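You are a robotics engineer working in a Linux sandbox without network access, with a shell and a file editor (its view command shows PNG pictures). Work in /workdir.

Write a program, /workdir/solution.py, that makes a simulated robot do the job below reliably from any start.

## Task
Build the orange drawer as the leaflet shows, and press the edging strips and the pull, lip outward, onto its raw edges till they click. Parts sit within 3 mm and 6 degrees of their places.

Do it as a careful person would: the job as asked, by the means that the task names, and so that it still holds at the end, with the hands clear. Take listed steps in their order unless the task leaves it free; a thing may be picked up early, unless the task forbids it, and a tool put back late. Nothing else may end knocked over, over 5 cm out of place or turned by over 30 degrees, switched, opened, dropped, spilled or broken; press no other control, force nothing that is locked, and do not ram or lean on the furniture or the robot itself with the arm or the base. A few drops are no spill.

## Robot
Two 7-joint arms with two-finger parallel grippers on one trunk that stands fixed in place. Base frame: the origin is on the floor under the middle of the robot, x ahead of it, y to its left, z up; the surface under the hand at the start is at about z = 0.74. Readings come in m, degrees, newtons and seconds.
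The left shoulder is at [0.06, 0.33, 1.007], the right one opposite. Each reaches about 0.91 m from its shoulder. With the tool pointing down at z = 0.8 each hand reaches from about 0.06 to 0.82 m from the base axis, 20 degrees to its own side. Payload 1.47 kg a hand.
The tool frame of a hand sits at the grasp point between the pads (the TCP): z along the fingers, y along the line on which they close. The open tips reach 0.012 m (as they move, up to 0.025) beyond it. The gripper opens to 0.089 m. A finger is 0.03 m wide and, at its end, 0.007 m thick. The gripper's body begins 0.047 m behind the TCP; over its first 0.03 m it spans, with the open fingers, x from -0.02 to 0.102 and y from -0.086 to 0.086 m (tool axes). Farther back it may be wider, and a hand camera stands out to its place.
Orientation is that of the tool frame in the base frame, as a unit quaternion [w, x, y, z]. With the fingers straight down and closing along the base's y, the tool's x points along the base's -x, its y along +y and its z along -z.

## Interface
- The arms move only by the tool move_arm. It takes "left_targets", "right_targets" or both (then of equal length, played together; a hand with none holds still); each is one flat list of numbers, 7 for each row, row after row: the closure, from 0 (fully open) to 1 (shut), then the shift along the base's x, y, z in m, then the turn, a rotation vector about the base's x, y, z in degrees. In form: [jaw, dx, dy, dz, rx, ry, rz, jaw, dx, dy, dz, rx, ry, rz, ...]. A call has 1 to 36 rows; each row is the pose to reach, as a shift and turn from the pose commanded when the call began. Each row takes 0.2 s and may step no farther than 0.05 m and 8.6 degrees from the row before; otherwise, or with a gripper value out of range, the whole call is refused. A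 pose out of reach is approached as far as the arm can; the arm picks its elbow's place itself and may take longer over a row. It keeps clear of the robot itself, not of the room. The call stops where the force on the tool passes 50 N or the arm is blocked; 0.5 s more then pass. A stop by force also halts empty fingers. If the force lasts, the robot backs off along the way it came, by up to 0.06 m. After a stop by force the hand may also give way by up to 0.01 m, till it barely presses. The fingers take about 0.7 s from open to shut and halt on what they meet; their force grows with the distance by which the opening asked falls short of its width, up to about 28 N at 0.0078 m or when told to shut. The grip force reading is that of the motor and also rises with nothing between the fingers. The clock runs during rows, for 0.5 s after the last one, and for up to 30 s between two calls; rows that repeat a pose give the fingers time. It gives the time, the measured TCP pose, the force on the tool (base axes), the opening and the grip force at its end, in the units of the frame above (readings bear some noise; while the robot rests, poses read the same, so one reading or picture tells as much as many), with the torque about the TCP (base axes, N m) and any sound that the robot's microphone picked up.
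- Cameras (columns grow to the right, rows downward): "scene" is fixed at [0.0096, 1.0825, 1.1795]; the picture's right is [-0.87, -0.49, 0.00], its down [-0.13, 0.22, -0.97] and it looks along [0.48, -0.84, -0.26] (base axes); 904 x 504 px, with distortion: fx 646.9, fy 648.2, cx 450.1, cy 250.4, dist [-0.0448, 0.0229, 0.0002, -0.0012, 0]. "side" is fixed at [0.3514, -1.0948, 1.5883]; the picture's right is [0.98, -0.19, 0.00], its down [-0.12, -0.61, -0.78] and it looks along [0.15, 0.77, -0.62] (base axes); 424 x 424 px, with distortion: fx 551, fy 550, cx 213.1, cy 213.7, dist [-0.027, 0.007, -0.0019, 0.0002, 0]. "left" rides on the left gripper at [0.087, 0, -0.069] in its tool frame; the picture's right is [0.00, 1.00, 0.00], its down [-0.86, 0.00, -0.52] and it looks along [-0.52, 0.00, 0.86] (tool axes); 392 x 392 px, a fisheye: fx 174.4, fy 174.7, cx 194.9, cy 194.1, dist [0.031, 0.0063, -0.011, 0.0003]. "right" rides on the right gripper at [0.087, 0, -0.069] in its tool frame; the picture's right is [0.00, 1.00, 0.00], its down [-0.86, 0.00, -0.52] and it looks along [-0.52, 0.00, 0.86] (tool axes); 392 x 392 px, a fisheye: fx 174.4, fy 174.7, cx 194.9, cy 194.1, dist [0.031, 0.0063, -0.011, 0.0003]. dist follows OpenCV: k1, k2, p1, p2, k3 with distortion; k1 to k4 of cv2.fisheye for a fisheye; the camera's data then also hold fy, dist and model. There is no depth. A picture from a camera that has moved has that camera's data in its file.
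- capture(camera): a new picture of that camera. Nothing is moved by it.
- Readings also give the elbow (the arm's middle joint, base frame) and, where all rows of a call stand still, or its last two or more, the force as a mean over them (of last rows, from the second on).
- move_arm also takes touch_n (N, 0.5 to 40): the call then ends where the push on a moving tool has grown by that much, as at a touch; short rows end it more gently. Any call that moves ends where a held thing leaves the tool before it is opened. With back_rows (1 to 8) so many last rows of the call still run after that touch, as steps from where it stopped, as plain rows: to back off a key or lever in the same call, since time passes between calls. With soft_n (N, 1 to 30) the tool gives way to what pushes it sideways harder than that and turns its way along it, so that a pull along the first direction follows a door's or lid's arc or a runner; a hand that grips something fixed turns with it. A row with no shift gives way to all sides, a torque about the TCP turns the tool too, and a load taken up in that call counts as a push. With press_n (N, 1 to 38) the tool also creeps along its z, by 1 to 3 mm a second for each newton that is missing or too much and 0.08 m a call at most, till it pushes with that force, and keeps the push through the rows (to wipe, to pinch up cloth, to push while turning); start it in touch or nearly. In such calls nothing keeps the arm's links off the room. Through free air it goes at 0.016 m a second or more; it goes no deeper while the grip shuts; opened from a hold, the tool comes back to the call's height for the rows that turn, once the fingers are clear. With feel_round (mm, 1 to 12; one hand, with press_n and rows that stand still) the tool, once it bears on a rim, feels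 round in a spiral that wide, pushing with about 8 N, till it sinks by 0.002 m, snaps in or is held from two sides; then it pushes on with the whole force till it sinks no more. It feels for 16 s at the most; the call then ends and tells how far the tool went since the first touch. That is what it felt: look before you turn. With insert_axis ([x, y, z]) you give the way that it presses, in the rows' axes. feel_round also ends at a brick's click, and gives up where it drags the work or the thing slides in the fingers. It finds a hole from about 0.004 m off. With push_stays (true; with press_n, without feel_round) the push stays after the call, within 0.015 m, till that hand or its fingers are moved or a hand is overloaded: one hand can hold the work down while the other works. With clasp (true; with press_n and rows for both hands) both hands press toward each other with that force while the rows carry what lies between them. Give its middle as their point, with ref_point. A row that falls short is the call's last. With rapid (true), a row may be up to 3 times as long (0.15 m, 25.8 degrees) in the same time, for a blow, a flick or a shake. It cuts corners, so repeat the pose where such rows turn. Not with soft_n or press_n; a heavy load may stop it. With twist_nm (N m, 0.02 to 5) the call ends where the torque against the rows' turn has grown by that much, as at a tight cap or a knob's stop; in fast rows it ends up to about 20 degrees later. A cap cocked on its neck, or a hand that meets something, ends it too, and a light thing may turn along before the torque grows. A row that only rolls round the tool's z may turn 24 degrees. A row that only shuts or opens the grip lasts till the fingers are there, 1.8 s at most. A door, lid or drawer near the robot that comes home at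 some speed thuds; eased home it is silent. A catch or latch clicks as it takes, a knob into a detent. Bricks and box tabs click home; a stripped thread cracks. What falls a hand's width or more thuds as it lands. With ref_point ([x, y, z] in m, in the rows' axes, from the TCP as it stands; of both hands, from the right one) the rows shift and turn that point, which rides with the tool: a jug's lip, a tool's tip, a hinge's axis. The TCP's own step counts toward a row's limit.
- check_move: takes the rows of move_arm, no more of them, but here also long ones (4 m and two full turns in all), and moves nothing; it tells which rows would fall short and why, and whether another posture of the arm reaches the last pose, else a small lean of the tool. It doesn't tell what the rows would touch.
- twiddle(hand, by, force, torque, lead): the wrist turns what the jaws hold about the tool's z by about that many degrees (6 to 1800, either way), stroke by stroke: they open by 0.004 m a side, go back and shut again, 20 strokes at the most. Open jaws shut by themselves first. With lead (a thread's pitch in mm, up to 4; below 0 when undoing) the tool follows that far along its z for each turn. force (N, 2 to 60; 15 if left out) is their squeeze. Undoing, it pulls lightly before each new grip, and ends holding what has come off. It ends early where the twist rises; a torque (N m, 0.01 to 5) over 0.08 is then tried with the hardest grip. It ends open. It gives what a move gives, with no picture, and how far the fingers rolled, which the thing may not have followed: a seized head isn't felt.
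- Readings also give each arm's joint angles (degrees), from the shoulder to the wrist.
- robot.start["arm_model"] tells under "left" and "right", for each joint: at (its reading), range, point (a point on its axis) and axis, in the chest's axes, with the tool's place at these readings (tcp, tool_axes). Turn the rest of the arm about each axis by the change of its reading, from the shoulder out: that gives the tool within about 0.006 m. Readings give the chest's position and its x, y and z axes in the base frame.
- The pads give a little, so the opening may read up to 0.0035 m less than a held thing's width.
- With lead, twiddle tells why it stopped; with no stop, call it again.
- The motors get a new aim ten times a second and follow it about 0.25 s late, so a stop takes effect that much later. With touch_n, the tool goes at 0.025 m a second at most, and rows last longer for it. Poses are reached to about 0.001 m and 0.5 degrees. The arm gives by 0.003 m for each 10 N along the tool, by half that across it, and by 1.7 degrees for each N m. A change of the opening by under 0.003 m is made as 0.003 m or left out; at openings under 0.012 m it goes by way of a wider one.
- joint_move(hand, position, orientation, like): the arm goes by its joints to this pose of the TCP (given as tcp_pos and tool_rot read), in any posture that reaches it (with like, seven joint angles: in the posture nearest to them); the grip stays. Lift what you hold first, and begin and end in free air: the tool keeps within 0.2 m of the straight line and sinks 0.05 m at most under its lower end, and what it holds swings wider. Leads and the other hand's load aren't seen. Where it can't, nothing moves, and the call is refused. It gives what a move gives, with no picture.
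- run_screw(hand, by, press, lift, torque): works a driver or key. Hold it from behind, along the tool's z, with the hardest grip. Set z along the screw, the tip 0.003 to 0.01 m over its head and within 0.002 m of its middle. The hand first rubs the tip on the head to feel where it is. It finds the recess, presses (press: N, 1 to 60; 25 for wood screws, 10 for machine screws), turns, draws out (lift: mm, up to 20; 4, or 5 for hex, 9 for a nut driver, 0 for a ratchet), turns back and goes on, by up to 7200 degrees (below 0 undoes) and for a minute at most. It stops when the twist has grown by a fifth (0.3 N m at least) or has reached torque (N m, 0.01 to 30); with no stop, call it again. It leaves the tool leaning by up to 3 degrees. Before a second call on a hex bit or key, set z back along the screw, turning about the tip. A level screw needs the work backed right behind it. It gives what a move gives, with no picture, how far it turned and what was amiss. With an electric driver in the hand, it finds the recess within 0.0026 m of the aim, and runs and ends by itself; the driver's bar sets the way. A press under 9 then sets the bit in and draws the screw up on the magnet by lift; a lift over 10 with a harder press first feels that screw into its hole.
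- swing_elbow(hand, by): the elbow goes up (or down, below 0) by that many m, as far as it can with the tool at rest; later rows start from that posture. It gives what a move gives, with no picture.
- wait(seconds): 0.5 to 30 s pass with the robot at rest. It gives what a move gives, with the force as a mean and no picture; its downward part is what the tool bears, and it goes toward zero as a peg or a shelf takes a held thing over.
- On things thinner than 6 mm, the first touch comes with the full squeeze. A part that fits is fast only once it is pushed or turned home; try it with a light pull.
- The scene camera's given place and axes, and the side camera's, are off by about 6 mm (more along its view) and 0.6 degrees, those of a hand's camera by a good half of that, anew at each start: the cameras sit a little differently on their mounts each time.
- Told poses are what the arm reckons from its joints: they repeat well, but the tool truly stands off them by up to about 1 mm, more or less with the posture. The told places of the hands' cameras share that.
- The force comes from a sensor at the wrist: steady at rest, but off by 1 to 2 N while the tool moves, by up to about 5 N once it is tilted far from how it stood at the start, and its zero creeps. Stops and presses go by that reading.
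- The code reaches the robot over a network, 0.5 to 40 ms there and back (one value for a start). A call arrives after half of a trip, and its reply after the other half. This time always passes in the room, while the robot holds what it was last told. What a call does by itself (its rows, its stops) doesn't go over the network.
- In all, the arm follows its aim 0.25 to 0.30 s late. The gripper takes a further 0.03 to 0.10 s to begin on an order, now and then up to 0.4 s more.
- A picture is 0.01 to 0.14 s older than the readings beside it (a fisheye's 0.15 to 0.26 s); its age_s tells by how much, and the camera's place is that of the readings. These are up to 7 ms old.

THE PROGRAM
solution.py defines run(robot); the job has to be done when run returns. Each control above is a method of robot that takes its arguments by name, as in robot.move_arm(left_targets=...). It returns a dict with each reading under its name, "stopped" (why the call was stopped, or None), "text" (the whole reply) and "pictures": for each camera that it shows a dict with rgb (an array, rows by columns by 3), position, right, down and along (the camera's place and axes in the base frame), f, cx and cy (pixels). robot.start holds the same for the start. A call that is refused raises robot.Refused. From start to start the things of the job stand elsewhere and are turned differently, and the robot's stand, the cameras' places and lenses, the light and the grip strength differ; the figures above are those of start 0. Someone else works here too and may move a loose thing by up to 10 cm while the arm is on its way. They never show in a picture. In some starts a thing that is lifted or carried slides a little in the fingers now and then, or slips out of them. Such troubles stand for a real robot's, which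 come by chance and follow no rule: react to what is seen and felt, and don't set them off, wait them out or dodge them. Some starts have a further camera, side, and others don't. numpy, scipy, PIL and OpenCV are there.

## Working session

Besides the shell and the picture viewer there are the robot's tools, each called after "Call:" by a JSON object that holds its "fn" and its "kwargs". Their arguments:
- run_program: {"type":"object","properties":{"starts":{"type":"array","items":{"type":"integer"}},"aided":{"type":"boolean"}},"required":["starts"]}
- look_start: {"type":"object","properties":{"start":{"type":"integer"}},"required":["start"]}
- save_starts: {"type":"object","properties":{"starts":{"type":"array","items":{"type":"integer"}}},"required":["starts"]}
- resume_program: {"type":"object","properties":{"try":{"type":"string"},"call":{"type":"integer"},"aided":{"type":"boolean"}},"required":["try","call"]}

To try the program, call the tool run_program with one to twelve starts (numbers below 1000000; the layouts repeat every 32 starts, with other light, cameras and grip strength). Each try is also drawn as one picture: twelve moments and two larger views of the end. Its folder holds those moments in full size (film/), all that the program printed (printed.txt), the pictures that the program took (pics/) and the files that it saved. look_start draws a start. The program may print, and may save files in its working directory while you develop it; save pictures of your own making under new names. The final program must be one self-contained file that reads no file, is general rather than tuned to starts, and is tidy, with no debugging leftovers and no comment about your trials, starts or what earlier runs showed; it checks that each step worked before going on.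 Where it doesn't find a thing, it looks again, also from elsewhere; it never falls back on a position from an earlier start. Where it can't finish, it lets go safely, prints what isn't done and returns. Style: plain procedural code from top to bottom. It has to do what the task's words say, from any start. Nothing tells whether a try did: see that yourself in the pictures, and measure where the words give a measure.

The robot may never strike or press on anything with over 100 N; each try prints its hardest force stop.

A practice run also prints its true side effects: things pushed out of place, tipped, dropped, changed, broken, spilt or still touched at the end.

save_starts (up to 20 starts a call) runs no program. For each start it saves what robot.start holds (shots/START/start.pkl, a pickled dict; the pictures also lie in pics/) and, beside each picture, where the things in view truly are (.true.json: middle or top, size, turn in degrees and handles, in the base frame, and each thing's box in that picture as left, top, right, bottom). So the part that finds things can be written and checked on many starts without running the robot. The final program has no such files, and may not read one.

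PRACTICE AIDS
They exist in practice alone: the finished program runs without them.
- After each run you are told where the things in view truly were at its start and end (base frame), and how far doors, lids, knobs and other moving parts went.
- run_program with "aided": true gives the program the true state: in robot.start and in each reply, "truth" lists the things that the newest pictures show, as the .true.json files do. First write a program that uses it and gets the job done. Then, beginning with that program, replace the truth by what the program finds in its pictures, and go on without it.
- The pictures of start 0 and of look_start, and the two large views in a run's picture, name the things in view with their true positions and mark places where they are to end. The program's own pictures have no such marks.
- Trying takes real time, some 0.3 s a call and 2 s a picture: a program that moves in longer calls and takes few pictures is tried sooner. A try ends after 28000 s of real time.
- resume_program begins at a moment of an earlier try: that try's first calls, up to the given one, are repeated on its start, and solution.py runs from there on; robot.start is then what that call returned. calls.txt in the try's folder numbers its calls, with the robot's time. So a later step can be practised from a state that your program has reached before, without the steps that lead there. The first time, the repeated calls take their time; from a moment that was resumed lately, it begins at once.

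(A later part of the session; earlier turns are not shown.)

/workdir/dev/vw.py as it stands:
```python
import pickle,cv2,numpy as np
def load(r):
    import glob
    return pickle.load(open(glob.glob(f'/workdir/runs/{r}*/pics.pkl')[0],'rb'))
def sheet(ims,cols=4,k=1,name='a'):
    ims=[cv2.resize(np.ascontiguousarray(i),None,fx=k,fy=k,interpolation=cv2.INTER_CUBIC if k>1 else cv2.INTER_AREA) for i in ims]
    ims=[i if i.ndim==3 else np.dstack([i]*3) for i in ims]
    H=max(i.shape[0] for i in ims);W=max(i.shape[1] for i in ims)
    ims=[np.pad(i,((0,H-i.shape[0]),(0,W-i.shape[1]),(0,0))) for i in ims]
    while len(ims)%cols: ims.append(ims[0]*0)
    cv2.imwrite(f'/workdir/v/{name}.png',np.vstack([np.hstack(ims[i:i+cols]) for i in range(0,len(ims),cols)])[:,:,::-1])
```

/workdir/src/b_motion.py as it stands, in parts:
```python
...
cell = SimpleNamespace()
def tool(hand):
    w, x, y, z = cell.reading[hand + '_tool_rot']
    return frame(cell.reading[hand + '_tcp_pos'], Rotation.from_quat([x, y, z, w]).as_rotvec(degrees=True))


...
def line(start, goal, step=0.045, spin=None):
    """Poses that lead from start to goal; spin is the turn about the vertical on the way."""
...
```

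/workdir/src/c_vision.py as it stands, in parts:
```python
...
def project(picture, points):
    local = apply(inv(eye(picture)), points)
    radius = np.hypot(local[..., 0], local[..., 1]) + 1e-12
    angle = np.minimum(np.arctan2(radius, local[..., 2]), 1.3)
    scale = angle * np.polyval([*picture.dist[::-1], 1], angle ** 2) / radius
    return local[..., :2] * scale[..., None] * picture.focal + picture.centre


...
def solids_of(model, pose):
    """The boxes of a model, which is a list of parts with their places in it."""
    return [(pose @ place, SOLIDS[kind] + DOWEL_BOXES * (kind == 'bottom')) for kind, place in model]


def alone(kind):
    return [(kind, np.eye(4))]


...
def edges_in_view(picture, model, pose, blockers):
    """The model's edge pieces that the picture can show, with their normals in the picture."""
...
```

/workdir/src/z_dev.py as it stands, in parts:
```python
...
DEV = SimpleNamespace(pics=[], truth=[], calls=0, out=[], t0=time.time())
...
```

```bash
cd /workdir; head -150 runs/006_start18/log.txt | cut -c1-260
```

```text
[15 p5]   cal 0.84 [ 0.26  0.17  0.41  0.09 -0.03  0.05]
[15 p5]   cal 0.85 [-0.31 -0.51  0.49  0.08  0.15 -0.01]
[15 p5]   cal 0.84 [0.07 0.03 0.27 0.05 0.02 0.01]
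[15 p5]   cal 0.85 [-0.29  0.46 -0.28 -0.06 -0.17  0.04]
[15 p5]   cal 0.83 [-0.05 -0.01 -0.01  0.12  0.11  0.  ]
[15 p5]   cal 0.85 [ 0.26 -0.21 -0.07  0.12 -0.13 -0.1 ]
[15 p5] mount right [ 2.09  0.43  3.12  0.08  0.13 -0.11] [384.66  98.18 756.     0.     0.   -52.2 ]
[28 p11]   cal 0.81 [-0.13 -0.59 -0.58 -0.05 -0.29  0.05]
[28 p11]   cal 0.79 [-0.06  0.26  0.34  0.05 -0.03  0.07]
[28 p11]   cal 0.82 [-0.1   0.08  0.06 -0.12  0.02 -0.08]
[28 p11]   cal 0.8 [-0.02  0.36  0.14 -0.08 -0.09  0.06]
[28 p11]   cal 0.82 [ 0.02 -0.04  0.1   0.   -0.01 -0.05]
[28 p11]   cal 0.83 [ 0.19  0.    0.53 -0.14 -0.11 -0.03]
[28 p11] mount left [ 4.59  2.8   5.95 -0.07  0.17 -0.05] [383.32  95.72 756.     0.     0.   -52.65]
[30 p12] pick back 0.87 0.55 [ 1.67 -0.23 -0.33  0.01  0.15 -0.3 ]
[32 p12]     call left {'touch_n': 6} [424.5 413.5 796.1] [0.1, -0.2, 0.4] [0.03, 0.0, 0.0] 32.3 
[34 p13]  gripped 16.1 [2.2, -1.2, 2.2] 0.83 0.19 [-0.13 -0.67 -0.54  0.    0.06 -0.07]
[34 p13]  grip [ 0.6  -0.9   0.41 -0.08  0.62 -0.07]
[37 p13]    settle [ 0.28  0.31 -0.22  0.08  0.11  0.03]
[38 p13]    settle [-0.09 -0.86  0.39 -0.17 -0.4   0.03]
[39 p13]    settle [-0.04  0.06 -0.41  0.03  0.01  0.03]
[40 p13]    settle [-0.12  0.   -0.01  0.03  0.01  0.03]
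[41 p14]  align part 0.33 [ 0.95 -1.05 -0.22 -0.    0.02 -0.06] wide 0.31 [ 0.76 -0.79 -3.78 -0.01 -1.62 -0.18] 
     drawer 0.82 [-0.89 -0.45 -0.07 -0.01 -0.   -0.02] err [-1.7  -1.49  0.31 -0.04  0.02  0.04]
[42 p14]    settle [ 0.45  0.32  0.29  0.04  0.02 -0.04]
[43 p14]    settle [ 0.51  0.24  0.19  0.04  0.02 -0.04]
[44 p14]    settle [-0.74  0.05 -0.4   0.04  0.02 -0.04]
[45 p14]    settle [-0.03 -0.55 -0.21  0.04  0.02 -0.04]
[46 p14]     call left {'touch_n': 5} [442.9 142.1 819.8] [-0.5, 0.1, 0.0] [-0.03, -0.06, 0.01] 16.1 stopped in row 10 (left hand): TOUCH
[47 p14]    settle [ 0.07  0.3  -1.21  0.09  0.12 -0.04]
[48 p14]    settle [ 0.15 -0.14 -1.31 -0.53  0.17 -0.04]
[49 p14]    settle [ 0.13  0.22 -1.21 -0.02  0.17 -0.04]
[50 p14]    settle [ 0.25  0.06 -1.21  0.04  0.02  0.31]
[51 p15]  align part 0.33 [-0.82  0.03  0.11 -0.   -0.08  0.02] wide 0.32 [-0.6  -0.01  0.29  0.   -0.34  0.02] 
     drawer 0.83 [ 0.09 -0.12  0.6  -0.01  0.01  0.05] err [ 0.58 -0.03  0.52 -0.04 -0.04 -0.39]
[52 p15]    settle [-0.25 -0.15 -0.41 -0.01 -0.15  0.13]
[53 p15]    settle [-0.05 -0.25 -0.41 -0.01 -0.15  0.03]
[54 p15]    settle [ 0.03 -0.18 -0.42 -0.01 -0.15  0.03]
[55 p15]    settle [ 0.09 -0.26 -0.42 -0.01 -0.15  0.03]
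[56 p16]  align part 0.31 [-0.02 -0.19 -0.12  0.   -0.04  0.02] wide 0.31 [-0.34  0.17 -5.38  0.   -2.02 -0.09] 
     drawer 0.84 [ 0.06  0.31 -0.12 -0.   -0.01 -0.  ] err [-0.02 -0.15  0.66  0.   -0.2  -0.05]
[57 p16]     call left {'touch_n': 4} [442.9 142.2 819.8] [0.1, -0.2, 0.4] [-0.1, -0.12, 0.0] 16.1 stopped in row 3 (left hand): TOUCH
[57 p16]  entry False 13.76 11.0
[58 p16]     call left {'press_n': 12, 'feel_round': 2} [444.8 146.6 808.6] [-0.6, -0.2, 0.9] [-0.03, -0.01, 0.01] 16.1 the left tool went since the first touch: [0.0017, 0.0047, -0.0111] | stopped in row 3 (left hand): it sank and bears again, or is held from
[58 p16]  felt 2.56 [-2.89 -4.11 -2.54 -0.36 -0.41 -0.1 ]
[59 p16]     call left {'touch_n': 28} [446.3 144.9 804.1] [-8.3, 3.1, 22.8] [0.06, 0.19, 0.02] 16.1 
[59 p16]  pushed -1.94 0
[62 p17]   truth back [ 1.78 -1.78 -0.38  0.62] tilt 0
[62 p17]  placed 0.84 [-0.59 -1.01  1.02 -0.02  0.01  0.25] 0.88 [ 0.02 -0.2   0.26  0.01 -0.02 -0.1 ]
[64 p18] pick side 0.77 0.66 [-1.4   1.93 -1.04  0.02 -0.12 -0.22]
[66 p18]     call left {'touch_n': 6} [568.8 200.1 788.7] [-0.2, -0.2, -0.2] [0.02, -0.03, 0.0] 32.3 
[68 p19]  gripped 16.1 [-0.1, 0.1, 0.2] 0.79 0.75 [-0.64 -1.37 -0.82  0.04  0.08  0.39]
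[68 p19]  grip [-0.26  0.9   1.48 -0.1   0.13 -0.04]
[71 p19]    settle [ 1.13  0.41  0.05 -0.1  -0.13  0.22]
[72 p19]    settle [-0.38 -0.25 -0.55  0.12  0.31 -0.36]
[73 p19]    settle [-0.51 -0.09  0.75 -0.1  -0.13  0.11]
[74 p19]    settle [ 0.26  0.88 -0.25 -0.1  -0.13  0.11]
[75 p20]  align part 0.75 [-0.84  0.97  0.14  0.03 -0.14 -0.01] wide 0.77 [-0.92  0.93  0.72  0.02  0.02  0.  ] 
     drawer 0.88 [ 0.3   1.46 -1.5   0.05  0.01  0.07] err [-1.87 -1.54  1.6  -0.08  0.31 -0.16]
[76 p20]    settle [-0.15 -0.53  0.21  0.14  0.12  0.27]
[77 p20]    settle [ 0.12  0.43 -0.49  0.14  0.12 -0.34]
[78 p20]    settle [-0.29 -0.51  0.61 -0.08 -0.31  0.27]
[79 p20]    settle [ 0.18  0.35 -0.19  0.14  0.12 -0.31]
[80 p20]     call left {'touch_n': 5} [322.1 174.  817.8] [0.0, -0.1, -0.4] [0.01, 0.0, 0.0] 16.1 
[81 p20]    settle [-0.33  0.23 -0.69  0.07 -0.38 -0.31]
[82 p20]    settle [ 0.07 -0.46  0.81 -0.08  0.05  0.16]
[83 p20]    settle [ 0.11 -0.18 -0.19 -0.12  0.16  0.16]
[84 p20]    settle [ 0.2   0.02  0.01  0.32 -0.06 -0.2 ]
[85 p21]  align part 0.71 [ 0.12  0.12 -0.03  0.01  0.24 -0.1 ] wide 0.72 [ 0.1   0.2  -1.16 -0.01 -0.5  -0.14] 
     drawer 0.85 [ 0.32 -0.29  0.23  0.04  0.   -0.16] err [ 0.37  0.18 -0.22  0.33 -0.15  0.46]
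[86 p21]    settle [-0.48  0.42 -0.08 -0.36  0.03  0.01]
[87 p21]    settle [ 0.41 -0.41  0.12  0.33  0.15  0.01]
[88 p21]    settle [-0.63 -0.2   0.12  0.11 -0.29  0.01]
[89 p21]    settle [ 0.45 -0.13 -0.38 -0.36  0.03  0.01]
[90 p22]  align part 0.7 [ 0.32  0.27 -0.63  0.   -0.06  0.08] wide 0.71 [ 0.39  0.32 -1.21 -0.   -0.31  0.05] 
     drawer 0.85 [-0.11  0.3   0.08  0.03  0.01 -0.  ] err [ 0.49 -0.23  0.91 -0.37  0.05 -0.09]
[91 p22]    settle [-0.3   0.78  0.39 -0.12  0.27 -0.02]
[92 p22]    settle [-0.1  -0.46 -0.51  0.31  0.06 -0.02]
[93 p22]    settle [ 0.65  0.37 -0.01  0.06 -0.27 -0.02]
[94 p22]    settle [ 0.47  0.11  0.29 -0.37 -0.05  0.09]
[95 p23]  align part 0.71 [-0.4  -0.2   0.25 -0.    0.03  0.02] wide 0.74 [ 6.26 -0.22  0.34  0.01 -1.91 -0.11] 
     drawer 0.85 [ 0.19 -0.39  0.28  0.02 -0.01  0.  ] err [ 0.48  0.28 -0.8  -0.36  0.05 -0.11]
[96 p23]    settle [-0.31  0.26  0.    0.33  0.06  0.11]
[97 p23]    settle [-0.48 -0.    0.2  -0.11  0.28 -0.36]
[98 p23]    settle [ 0.5  -0.13 -0.7   0.11 -0.37  0.11]
[99 p23]    settle [ 0.26 -0.31  0.8  -0.11  0.28  0.11]
[100 p23]     call left {'touch_n': 4} [323.2 174.3 813. ] [-0.2, 0.0, -0.4] [0.06, 0.01, 0.01] 16.1 stopped in row 8 (left hand): TOUCH
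[100 p23]  entry False 7.9 11.0
[101 p23]     call left {'touch_n': 28} [323.6 174.2 803. ] [-7.1, 5.9, 24.4] [0.19, 0.22, 0.01] 16.1 
[101 p23]  pushed -2.1 0
[104 p24]   truth side [ 1.56  0.39 -0.54  0.47] tilt 0
[104 p24]  placed 0.86 [ 0.12  0.37  0.57  0.01  0.02 -0.03] 0.8 [ 0.62 -0.06  0.46  0.01  0.45  0.03]
[106 p25] pick side 0.78 0.66 [-1.9   0.45 -0.11  0.06 -0.11 -0.72]
[108 p25]     call left {'touch_n': 6} [551.1 452.4 790.2] [0.1, 0.7, 0.2] [-0.1, 0.02, 0.0] 31.9 
[110 p26]  gripped 16.1 [0.3, 0.6, 0.2] 0.7 0.59 [ 0.36 -0.39 -0.35  0.03 -0.08 -0.19]
[110 p26]  grip [ 0.18  0.47  0.33 -0.04 -0.21  0.01]
[114 p26]    settle [-0.13 -0.17  0.06  0.25  0.07  0.16]
[115 p26]    settle [-0.17 -0.45 -0.34 -0.11  0.43 -0.31]
[116 p26]    settle [ 0.72  0.86 -0.04  0.04 -0.36  0.16]
[117 p26]    settle [ 0.09 -0.13  0.26  0.04 -0.36  0.16]
[118 p27]  align part 0.75 [2.31 0.61 0.08 0.   0.22 0.01] wide 0.75 [2.32 0.61 0.09 0.   0.29 0.01] 
     drawer 0.79 [-0.86 -0.   -0.69 -0.04  0.04  0.1 ] err [ 2.61  0.33  0.38  0.08  0.19 -0.27]
[119 p27]    settle [ 0.13 -0.24 -0.19 -0.07  0.61 -0.2 ]
[120 p27]    settle [-0.78  0.45  0.21  0.04 -0.08 -0.2 ]
[121 p27]    settle [ 0.14 -0.1  -0.69  0.08 -0.19  0.27]
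[122 p27]    settle [ 0.31 -0.47  0.3  -0.25  0.07 -0.2 ]
[123 p27]     call left {'touch_n': 5} [443.2  20.  819. ] [0.2, -0.2, -0.6] [0.02, 0.02, 0.0] 16.1 
[124 p27]    settle [ 0.2  -0.2  -0.5   0.04 -0.08  0.41]
[125 p27]    settle [ 0.14 -0.12 -0.2   0.04 -0.08 -0.2 ]
[126 p27]    settle [ 0.14 -0.12 -0.2   0.04 -0.08 -0.2 ]
[127 p27]    settle [ 0.64  0.88  1.    0.04 -0.08  0.41]
[128 p28]  align part 0.78 [ 0.11 -0.01 -0.16  0.02  0.04 -0.07] wide 0.79 [ 0.11 -0.01 -0.15  0.02  0.05 -0.07] 
     drawer 0.71 [ 0.01  0.01 -0.17 -0.01 -0.    0.02] err [ 0.79 -0.9  -0.68  0.06  0.05 -0.36]
[129 p28]    settle [-0.58  0.21 -0.12 -0.38  0.17 -0.14]
[130 p28]    settle [-0.49 -0.23  0.08  0.27  0.39 -0.25]
[131 p28]    settle [-0.17 -0.49 -0.52  0.06 -0.05  0.36]
[132 p28]    settle [ 0.46  0.5  -0.43  0.06 -0.05 -0.14]
[133 p29]  align part 0.79 [ 0.02  0.27  0.31  0.02 -0.03  0.01] wide 0.8 [ 0.01  0.27  0.5   0.02 -0.07  0.  ] 
     drawer 0.69 [-0.17 -0.07 -0.05 -0.01 -0.02  0.03] err [ 0.46 -0.58  0.13  0.06  0.09  0.11]
[134 p29]    settle [-0.01 -0.29  0.47  0.06 -0.09 -0.11]
[135 p29]    settle [ 0.07 -0.23  0.47  0.06 -0.09 -0.11]
[136 p29]    settle [-0.11  0.01 -0.03 -0.38  0.13  0.4 ]
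[137 p29]    settle [ 0.13 -0.3  -0.83 -0.05 -0.13 -0.11]
[138 p30]  align part 0.79 [-0.18  0.14 -0.25  0.04  0.1  -0.01] wide 0.79 [-0.18  0.14 -0.32  0.04  0.14 -0.01] 
     drawer 0.68 [ 0.09  0.08  0.45 -0.03  0.02  0.02] err [0.08 0.07 0.66 0.01 0.05 0.1 ]
[139 p30]    settle [ 0.02  0.01  0.63  0.01 -0.05 -0.1 ]
[140 p30]    settle [ 0.24  0.06 -0.27  0.01 -0.05 -0.1 ]
[141 p30]    settle [ 0.18  0.14 -0.17  0.01 -0.05 -0.1 ]
[142 p30]    settle [-0.12  0.03  0.04  0.12 -0.01  0.4 ]
[143 p30]     call left {'touch_n': 4} [444.7  21.1 812.3] [0.4, -0.1, -0.9] [0.03, -0.04, 0.02] 16.1 
[143 p30]  entry True 5.77 11.0
[144 p30]     call left {'touch_n': 28} [445.1  20.8 805.6] [-0.2, 1.2, 1.1] [-0.08, 0.1, 0.02] 16.1 stopped in row 18 (left hand): TOUCH
[144 p30]  pushed -0.93 0
[147 p31]   truth side [-1.48  0.43 -0.57  0.33] tilt 0
[147 p31]  placed 0.74 [ 0.45 -1.09  0.77 -0.    0.09 -0.13] 0.82 [-0.3   0.14 -0.68  0.16 -0.52 -0.23]
[150 p32] pick front 0.87 0.67 [ 1.52 -0.36 -0.01  0.02  0.09 -0.29]
[152 p32]     call left {'touch_n': 6} [479.2 403.4 804.1] [0.3, -0.3, 0.3] [0.04, 0.03, 0.01] 34.1 
[154 p33]  gripped 18.0 [1.8, -0.6, 0.1] 0.86 0.0 [ 0.01 -1.05  0.06 -0.   -0.05  0.02]
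[154 p33]  grip [-0.18 -1.14 -0.01 -0.22  0.44 -0.15]
[157 p33]    settle [ 0.43 -0.1   0.09  0.12 -0.02  0.15]
[158 p33]    settle [-0.22  0.41 -0.2   0.12 -0.02  0.15]
[159 p33]    settle [ 0.78 -0.08 -0.11  0.23 -0.07  0.15]
[160 p33]    settle [-1.   -0.71  0.6  -0.29  0.18 -0.36]
[161 p34]  align part 0.32 [-0.   -0.19 -0.15  0.   -0.04 -0.14] wide 0.33 [-0.01 -0.14 -0.68 -0.   -0.36 -0.18] 
     drawer 0.81 [ 0.6   1.27 -0.94 -0.01 -0.03  0.01] err [1.6  0.3  0.5  0.28 0.11 0.5 ]
[162 p34]    settle [ 0.58  0.67 -0.49 -0.28  0.11 -0.09]
[163 p34]    settle [ 0.26 -0.21  0.11  0.24 -0.14  0.02]
[164 p34]    settle [ 0.19 -0.13  0.11  0.13 -0.09  0.02]
[165 p34]    settle [-0.85  0.08 -0.58 -0.28  0.11 -0.09]
[166 p34]     call left {'touch_n': 5} [312.2  53.7 833.1] [0.1, 0.1, -1.7] [0.0, 0.02, 0.0] 18.0 stopped in row 10 (left hand): TOUCH
```

View /workdir/runs/006_start18/film.png

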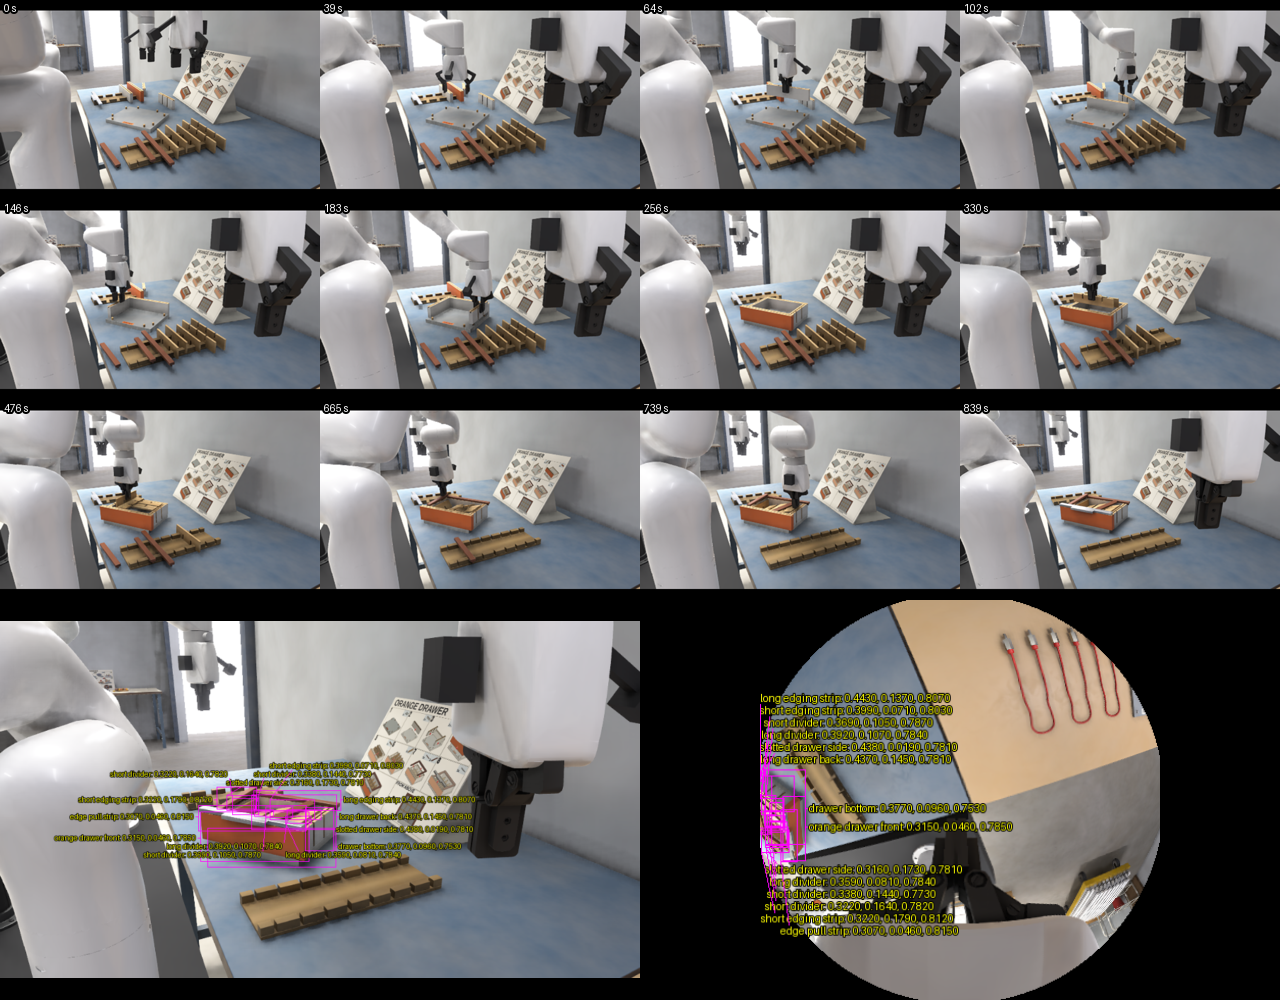

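```bash
cd /workdir; tail -1 runs/006_start18/log.txt; grep -E "click|sound|heard" runs/006_start18/log.txt | cut -c1-300|head -5; cat > dev/off.py <<'E'
"offline access to the program's layers and to the pictures of a run"
import glob,pickle,os,sys,time
from vw import sheet
for f in sorted(glob.glob('/workdir/src/[a-y]_*.py')): exec(compile(open(f).read(),f,'exec'))
if 'run' not in globals(): run=None
exec(open('/workdir/src/z_dev.py').read())
log=lambda *a: print(*[round(float(x),2) if isinstance(x,(float,np.floating)) else x for x in a])
def rundir(r):
    g=sorted(glob.glob(f'/workdir/runs/{r}*')); return g[-1]
def pics(r):
    out=[];dr=rundir(r)
    for d in pickle.load(open(dr+'/pics.pkl','rb')):
        p=SimpleNamespace(**d)
        if not hasattr(p,'rgb'):
            im=cv2.imread(f"{dr}/pics/{p.call:03d}_{p.hand}.png")
            if im is None: out.append(None); continue
            p.rgb=np.ascontiguousarray(im[:,:,::-1])
        p.image=p.rgb.astype(np.float32)@np.array([[0.33, 1, -0.5], [0.34, 0, 1], [0.33, -1, -0.5]], np.float32);out.append(p)
    return out
def at(p): vars(cell).update(pickle.loads(p.state)); DEV.truth=p.truth; return p
def draw(p,items,k=2,blockers=()):
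    im=cv2.resize(p.rgb,None,fx=k,fy=k,interpolation=cv2.INTER_CUBIC)
    for n,(model,T) in enumerate(items):
        m,h,_=edges_in_view(p,model,T,[b for j,(M,U) in enumerate(items) if j!=n for b in solids_of(M,U)])
        for a,b in zip(project(p,m-h*.35),project(p,m+h*.35)):
            cv2.line(im,tuple(np.int32(((a+.5)*k-.5)*16)),tuple(np.int32(((b+.5)*k-.5)*16)),[(0,255,0),(255,0,255),(0,255,255)][n%3],1,cv2.LINE_AA,4)
    return im
def state_items(p):
    it=[(cell.built,cell.drawer)]
    if cell.held[p.hand]: it.append((alone(cell.held[p.hand].kind),p.tool@cell.held[p.hand].grip))
    return it+[(alone(q.kind),q.pose) for q in cell.loose]
E
cd dev; ls ../runs/006*/pics | wc -l; python3 -c "
from off import *
P=pics('006')
sheet([draw(at(P[i]),state_items(P[i]),1.5)[:480] for i in (13,14,34,25,31,24)],3)
"
```

```text
[619 p105] real time 1619.99 cpu 6.32
220[ WARN:0@0.291] global loadsave.cpp:275 findDecoder imread_('/workdir/runs/006_start18/pics/005_right.png'): can't open/read file: check file path/integrity
[ WARN:0@0.312] global loadsave.cpp:275 findDecoder imread_('/workdir/runs/006_start18/pics/011_right.png'): can't open/read file: check file path/integrity
[ WARN:0@0.312] global loadsave.cpp:275 findDecoder imread_('/workdir/runs/006_start18/pics/013_right.png'): can't open/read file: check file path/integrity
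[ WARN:0@0.312] global loadsave.cpp:275 findDecoder imread_('/workdir/runs/006_start18/pics/015_right.png'): can't open/read file: check file path/integrity
[ WARN:0@0.312] global loadsave.cpp:275 findDecoder imread_('/workdir/runs/006_start18/pics/018_left.png'): can't open/read file: check file path/integrity
[ WARN:0@0.312] global loadsave.cpp:275 findDecoder imread_('/workdir/runs/006_start18/pics/020_left.png'): can't open/read file: check file path/integrity
[ WARN:0@0.312] global loadsave.cpp:275 findDecoder imread_('/workdir/runs/006_start18/pics/022_left.png'): can't open/read file: check file path/integrity
[ WARN:0@0.312] global loadsave.cpp:275 findDecoder imread_('/workdir/runs/006_start18/pics/024_left.png'): can't open/read file: check file path/integrity
[ WARN:0@0.332] global loadsave.cpp:275 findDecoder imread_('/workdir/runs/006_start18/pics/030_left.png'): can't open/read file: check file path/integrity
[ WARN:0@0.333] global loadsave.cpp:275 findDecoder imread_('/workdir/runs/006_start18/pics/034_left.png'): can't open/read file: check file path/integrity
[ WARN:0@0.333] global loadsave.cpp:275 findDecoder imread_('/workdir/runs/006_start18/pics/041_left.png'): can't open/read file: check file path/integrity
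[ WARN:0@0.342] global loadsave.cpp:275 findDecoder imread_('/workdir/runs/006_start18/pics/056_left.png'): can't open/read file: check file path/integrity
[ WARN:0@0.342] global loadsave.cpp:275 findDecoder imread_('/workdir/runs/006_start18/pics/062_left.png'): can't open/read file: check file path/integrity
[ WARN:0@0.342] global loadsave.cpp:275 findDecoder imread_('/workdir/runs/006_start18/pics/064_left.png'): can't open/read file: check file path/integrity
[ WARN:0@0.342] global loadsave.cpp:275 findDecoder imread_('/workdir/runs/006_start18/pics/068_left.png'): can't open/read file: check file path/integrity
[ WARN:0@0.342] global loadsave.cpp:275 findDecoder imread_('/workdir/runs/006_start18/pics/075_left.png'): can't open/read file: check file path/integrity
[ WARN:0@0.342] global loadsave.cpp:275 findDecoder imread_('/workdir/runs/006_start18/pics/085_left.png'): can't open/read file: check file path/integrity
[ WARN:0@0.342] global loadsave.cpp:275 findDecoder imread_('/workdir/runs/006_start18/pics/090_left.png'): can't open/read file: check file path/integrity
[ WARN:0@0.342] global loadsave.cpp:275 findDecoder imread_('/workdir/runs/006_start18/pics/095_left.png'): can't open/read file: check file path/integrity
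[ WARN:0@0.353] global loadsave.cpp:275 findDecoder imread_('/workdir/runs/006_start18/pics/106_left.png'): can't open/read file: check file path/integrity
[ WARN:0@0.353] global loadsave.cpp:275 findDecoder imread_('/workdir/runs/006_start18/pics/110_left.png'): can't open/read file: check file path/integrity
[ WARN:0@0.353] global loadsave.cpp:275 findDecoder imread_('/workdir/runs/006_start18/pics/118_left.png'): can't open/read file: check file path/integrity
[ WARN:0@0.362] global loadsave.cpp:275 findDecoder imread_('/workdir/runs/006_start18/pics/133_left.png'): can't open/read file: check file path/integrity
[ WARN:0@0.362] global loadsave.cpp:275 findDecoder imread_('/workdir/runs/006_start18/pics/138_left.png'): can't open/read file: check file path/integrity
[ WARN:0@0.362] global loadsave.cpp:275 findDecoder imread_('/workdir/runs/006_start18/pics/147_left.png'): can't open/read file: check file path/integrity
[ WARN:0@0.362] global loadsave.cpp:275 findDecoder imread_('/workdir/runs/006_start18/pics/150_left.png'): can't open/read file: check file path/integrity
[ WARN:0@0.362] global loadsave.cpp:275 findDecoder imread_('/workdir/runs/006_start18/pics/154_left.png'): can't open/read file: check file path/integrity
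[ WARN:0@0.362] global loadsave.cpp:275 findDecoder imread_('/workdir/runs/006_start18/pics/161_left.png'): can't open/read file: check file path/integrity
[ WARN:0@0.362] global loadsave.cpp:275 findDecoder imread_('/workdir/runs/006_start18/pics/171_left.png'): can't open/read file: check file path/integrity
[ WARN:0@0.362] global loadsave.cpp:275 findDecoder imread_('/workdir/runs/006_start18/pics/176_left.png'): can't open/read file: check file path/integrity
[ WARN:0@0.362] global loadsave.cpp:275 findDecoder imread_('/workdir/runs/006_start18/pics/181_left.png'): can't open/read file: check file path/integrity
[ WARN:0@0.371] global loadsave.cpp:275 findDecoder imread_('/workdir/runs/006_start18/pics/193_right.png'): can't open/read file: check file path/integrity
[ WARN:0@0.371] global loadsave.cpp:275 findDecoder imread_('/workdir/runs/006_start18/pics/197_right.png'): can't open/read file: check file path/integrity
[ WARN:0@0.371] global loadsave.cpp:275 findDecoder imread_('/workdir/runs/006_start18/pics/204_right.png'): can't open/read file: check file path/integrity
[ WARN:0@0.371] global loadsave.cpp:275 findDecoder imread_('/workdir/runs/006_start18/pics/214_right.png'): can't open/read file: check file path/integrity
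[ WARN:0@0.371] global loadsave.cpp:275 findDecoder imread_('/workdir/runs/006_start18/pics/219_right.png'): can't open/read file: check file path/integrity
[ WARN:0@0.371] global loadsave.cpp:275 findDecoder imread_('/workdir/runs/006_start18/pics/224_right.png'): can't open/read file: check file path/integrity
[ WARN:0@0.371] global loadsave.cpp:275 findDecoder imread_('/workdir/runs/006_start18/pics/235_right.png'): can't open/read file: check file path/integrity
[ WARN:0@0.381] global loadsave.cpp:275 findDecoder imread_('/workdir/runs/006_start18/pics/241_right.png'): can't open/read file: check file path/integrity
[ WARN:0@0.381] global loadsave.cpp:275 findDecoder imread_('/workdir/runs/006_start18/pics/248_right.png'): can't open/read file: check file path/integrity
[ WARN:0@0.389] global loadsave.cpp:275 findDecoder imread_('/workdir/runs/006_start18/pics/263_right.png'): can't open/read file: check file path/integrity
[ WARN:0@0.389] global loadsave.cpp:275 findDecoder imread_('/workdir/runs/006_start18/pics/268_right.png'): can't open/read file: check file path/integrity
[ WARN:0@0.389] global loadsave.cpp:275 findDecoder imread_('/workdir/runs/006_start18/pics/279_right.png'): can't open/read file: check file path/integrity
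[ WARN:0@0.389] global loadsave.cpp:275 findDecoder imread_('/workdir/runs/006_start18/pics/281_right.png'): can't open/read file: check file path/integrity
[ WARN:0@0.389] global loadsave.cpp:275 findDecoder imread_('/workdir/runs/006_start18/pics/285_right.png'): can't open/read file: check file path/integrity
[ WARN:0@0.389] global loadsave.cpp:275 findDecoder imread_('/workdir/runs/006_start18/pics/292_right.png'): can't open/read file: check file path/integrity
[ WARN:0@0.389] global loadsave.cpp:275 findDecoder imread_('/workdir/runs/006_start18/pics/302_right.png'): can't open/read file: check file path/integrity
[ WARN:0@0.389] global loadsave.cpp:275 findDecoder imread_('/workdir/runs/006_start18/pics/307_right.png'): can't open/read file: check file path/integrity
[ WARN:0@0.389] global loadsave.cpp:275 findDecoder imread_('/workdir/runs/006_start18/pics/312_right.png'): can't open/read file: check file path/integrity
[ WARN:0@0.389] global loadsave.cpp:275 findDecoder imread_('/workdir/runs/006_start18/pics/322_right.png'): can't open/read file: check file path/integrity
[ WARN:0@0.389] global loadsave.cpp:275 findDecoder imread_('/workdir/runs/006_start18/pics/324_right.png'): can't open/read file: check file path/integrity
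[ WARN:0@0.389] global loadsave.cpp:275 findDecoder imread_('/workdir/runs/006_start18/pics/328_right.png'): can't open/read file: check file path/integrity
[ WARN:0@0.389] global loadsave.cpp:275 findDecoder imread_('/workdir/runs/006_start18/pics/335_right.png'): can't open/read file: check file path/integrity
[ WARN:0@0.389] global loadsave.cpp:275 findDecoder imread_('/workdir/runs/006_start18/pics/343_right.png'): can't open/read file: check file path/integrity
[ WARN:0@0.389] global loadsave.cpp:275 findDecoder imread_('/workdir/runs/006_start18/pics/348_right.png'): can't open/read file: check file path/integrity
[ WARN:0@0.389] global loadsave.cpp:275 findDecoder imread_('/workdir/runs/006_start18/pics/353_right.png'): can't open/read file: check file path/integrity
[ WARN:0@0.396] global loadsave.cpp:275 findDecoder imread_('/workdir/runs/006_start18/pics/366_right.png'): can't open/read file: check file path/integrity
[ WARN:0@0.396] global loadsave.cpp:275 findDecoder imread_('/workdir/runs/006_start18/pics/370_right.png'): can't open/read file: check file path/integrity
[ WARN:0@0.396] global loadsave.cpp:275 findDecoder imread_('/workdir/runs/006_start18/pics/377_right.png'): can't open/read file: check file path/integrity
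[ WARN:0@0.396] global loadsave.cpp:275 findDecoder imread_('/workdir/runs/006_start18/pics/387_right.png'): can't open/read file: check file path/integrity
[ WARN:0@0.397] global loadsave.cpp:275 findDecoder imread_('/workdir/runs/006_start18/pics/392_right.png'): can't open/read file: check file path/integrity
[ WARN:0@0.397] global loadsave.cpp:275 findDecoder imread_('/workdir/runs/006_start18/pics/397_right.png'): can't open/read file: check file path/integrity
[ WARN:0@0.406] global loadsave.cpp:275 findDecoder imread_('/workdir/runs/006_start18/pics/410_right.png'): can't open/read file: check file path/integrity
[ WARN:0@0.406] global loadsave.cpp:275 findDecoder imread_('/workdir/runs/006_start18/pics/414_right.png'): can't open/read file: check file path/integrity
[ WARN:0@0.406] global loadsave.cpp:275 findDecoder imread_('/workdir/runs/006_start18/pics/421_right.png'): can't open/read file: check file path/integrity
[ WARN:0@0.406] global loadsave.cpp:275 findDecoder imread_('/workdir/runs/006_start18/pics/431_right.png'): can't open/read file: check file path/integrity
[ WARN:0@0.406] global loadsave.cpp:275 findDecoder imread_('/workdir/runs/006_start18/pics/436_right.png'): can't open/read file: check file path/integrity
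[ WARN:0@0.406] global loadsave.cpp:275 findDecoder imread_('/workdir/runs/006_start18/pics/441_right.png'): can't open/read file: check file path/integrity
[ WARN:0@0.406] global loadsave.cpp:275 findDecoder imread_('/workdir/runs/006_start18/pics/449_right.png'): can't open/read file: check file path/integrity
[ WARN:0@0.406] global loadsave.cpp:275 findDecoder imread_('/workdir/runs/006_start18/pics/460_right.png'): can't open/read file: check file path/integrity
[ WARN:0@0.406] global loadsave.cpp:275 findDecoder imread_('/workdir/runs/006_start18/pics/462_right.png'): can't open/read file: check file path/integrity
[ WARN:0@0.406] global loadsave.cpp:275 findDecoder imread_('/workdir/runs/006_start18/pics/466_right.png'): can't open/read file: check file path/integrity
[ WARN:0@0.406] global loadsave.cpp:275 findDecoder imread_('/workdir/runs/006_start18/pics/473_right.png'): can't open/read file: check file path/integrity
[ WARN:0@0.406] global loadsave.cpp:275 findDecoder imread_('/workdir/runs/006_start18/pics/483_right.png'): can't open/read file: check file path/integrity
[ WARN:0@0.406] global loadsave.cpp:275 findDecoder imread_('/workdir/runs/006_start18/pics/485_right.png'): can't open/read file: check file path/integrity
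[ WARN:0@0.406] global loadsave.cpp:275 findDecoder imread_('/workdir/runs/006_start18/pics/490_right.png'): can't open/read file: check file path/integrity
[ WARN:0@0.406] global loadsave.cpp:275 findDecoder imread_('/workdir/runs/006_start18/pics/498_right.png'): can't open/read file: check file path/integrity
[ WARN:0@0.406] global loadsave.cpp:275 findDecoder imread_('/workdir/runs/006_start18/pics/509_right.png'): can't open/read file: check file path/integrity
[ WARN:0@0.406] global loadsave.cpp:275 findDecoder imread_('/workdir/runs/006_start18/pics/511_right.png'): can't open/read file: check file path/integrity
[ WARN:0@0.406] global loadsave.cpp:275 findDecoder imread_('/workdir/runs/006_start18/pics/515_right.png'): can't open/read file: check file path/integrity
[ WARN:0@0.406] global loadsave.cpp:275 findDecoder imread_('/workdir/runs/006_start18/pics/522_right.png'): can't open/read file: check file path/integrity
[ WARN:0@0.423] global loadsave.cpp:275 findDecoder imread_('/workdir/runs/006_start18/pics/542_right.png'): can't open/read file: check file path/integrity
[ WARN:0@0.423] global loadsave.cpp:275 findDecoder imread_('/workdir/runs/006_start18/pics/552_right.png'): can't open/read file: check file path/integrity
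[ WARN:0@0.430] global loadsave.cpp:275 findDecoder imread_('/workdir/runs/006_start18/pics/566_left.png'): can't open/read file: check file path/integrity
[ WARN:0@0.430] global loadsave.cpp:275 findDecoder imread_('/workdir/runs/006_start18/pics/570_left.png'): can't open/read file: check file path/integrity
[ WARN:0@0.430] global loadsave.cpp:275 findDecoder imread_('/workdir/runs/006_start18/pics/577_left.png'): can't open/read file: check file path/integrity
[ WARN:0@0.430] global loadsave.cpp:275 findDecoder imread_('/workdir/runs/006_start18/pics/587_left.png'): can't open/read file: check file path/integrity
[ WARN:0@0.430] global loadsave.cpp:275 findDecoder imread_('/workdir/runs/006_start18/pics/592_left.png'): can't open/read file: check file path/integrity
[ WARN:0@0.430] global loadsave.cpp:275 findDecoder imread_('/workdir/runs/006_start18/pics/597_left.png'): can't open/read file: check file path/integrity
[ WARN:0@0.430] global loadsave.cpp:275 findDecoder imread_('/workdir/runs/006_start18/pics/607_left.png'): can't open/read file: check file path/integrity
[ WARN:0@0.430] global loadsave.cpp:275 findDecoder imread_('/workdir/runs/006_start18/pics/618_left.png'): can't open/read file: check file path/integrity
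Traceback (most recent call last):
  File "<string>", line 4, in <module>
    sheet([draw(at(P[i]),state_items(P[i]),1.5)[:480] for i in (13,14,34,25,31,24)],3)
                ~~^^^^^^
  File "/workdir/dev/off.py", line 20, in at
    def at(p): vars(cell).update(pickle.loads(p.state)); DEV.truth=p.truth; return p
                                              ^^^^^^^
AttributeError: 'NoneType' object has no attribute 'state'
```

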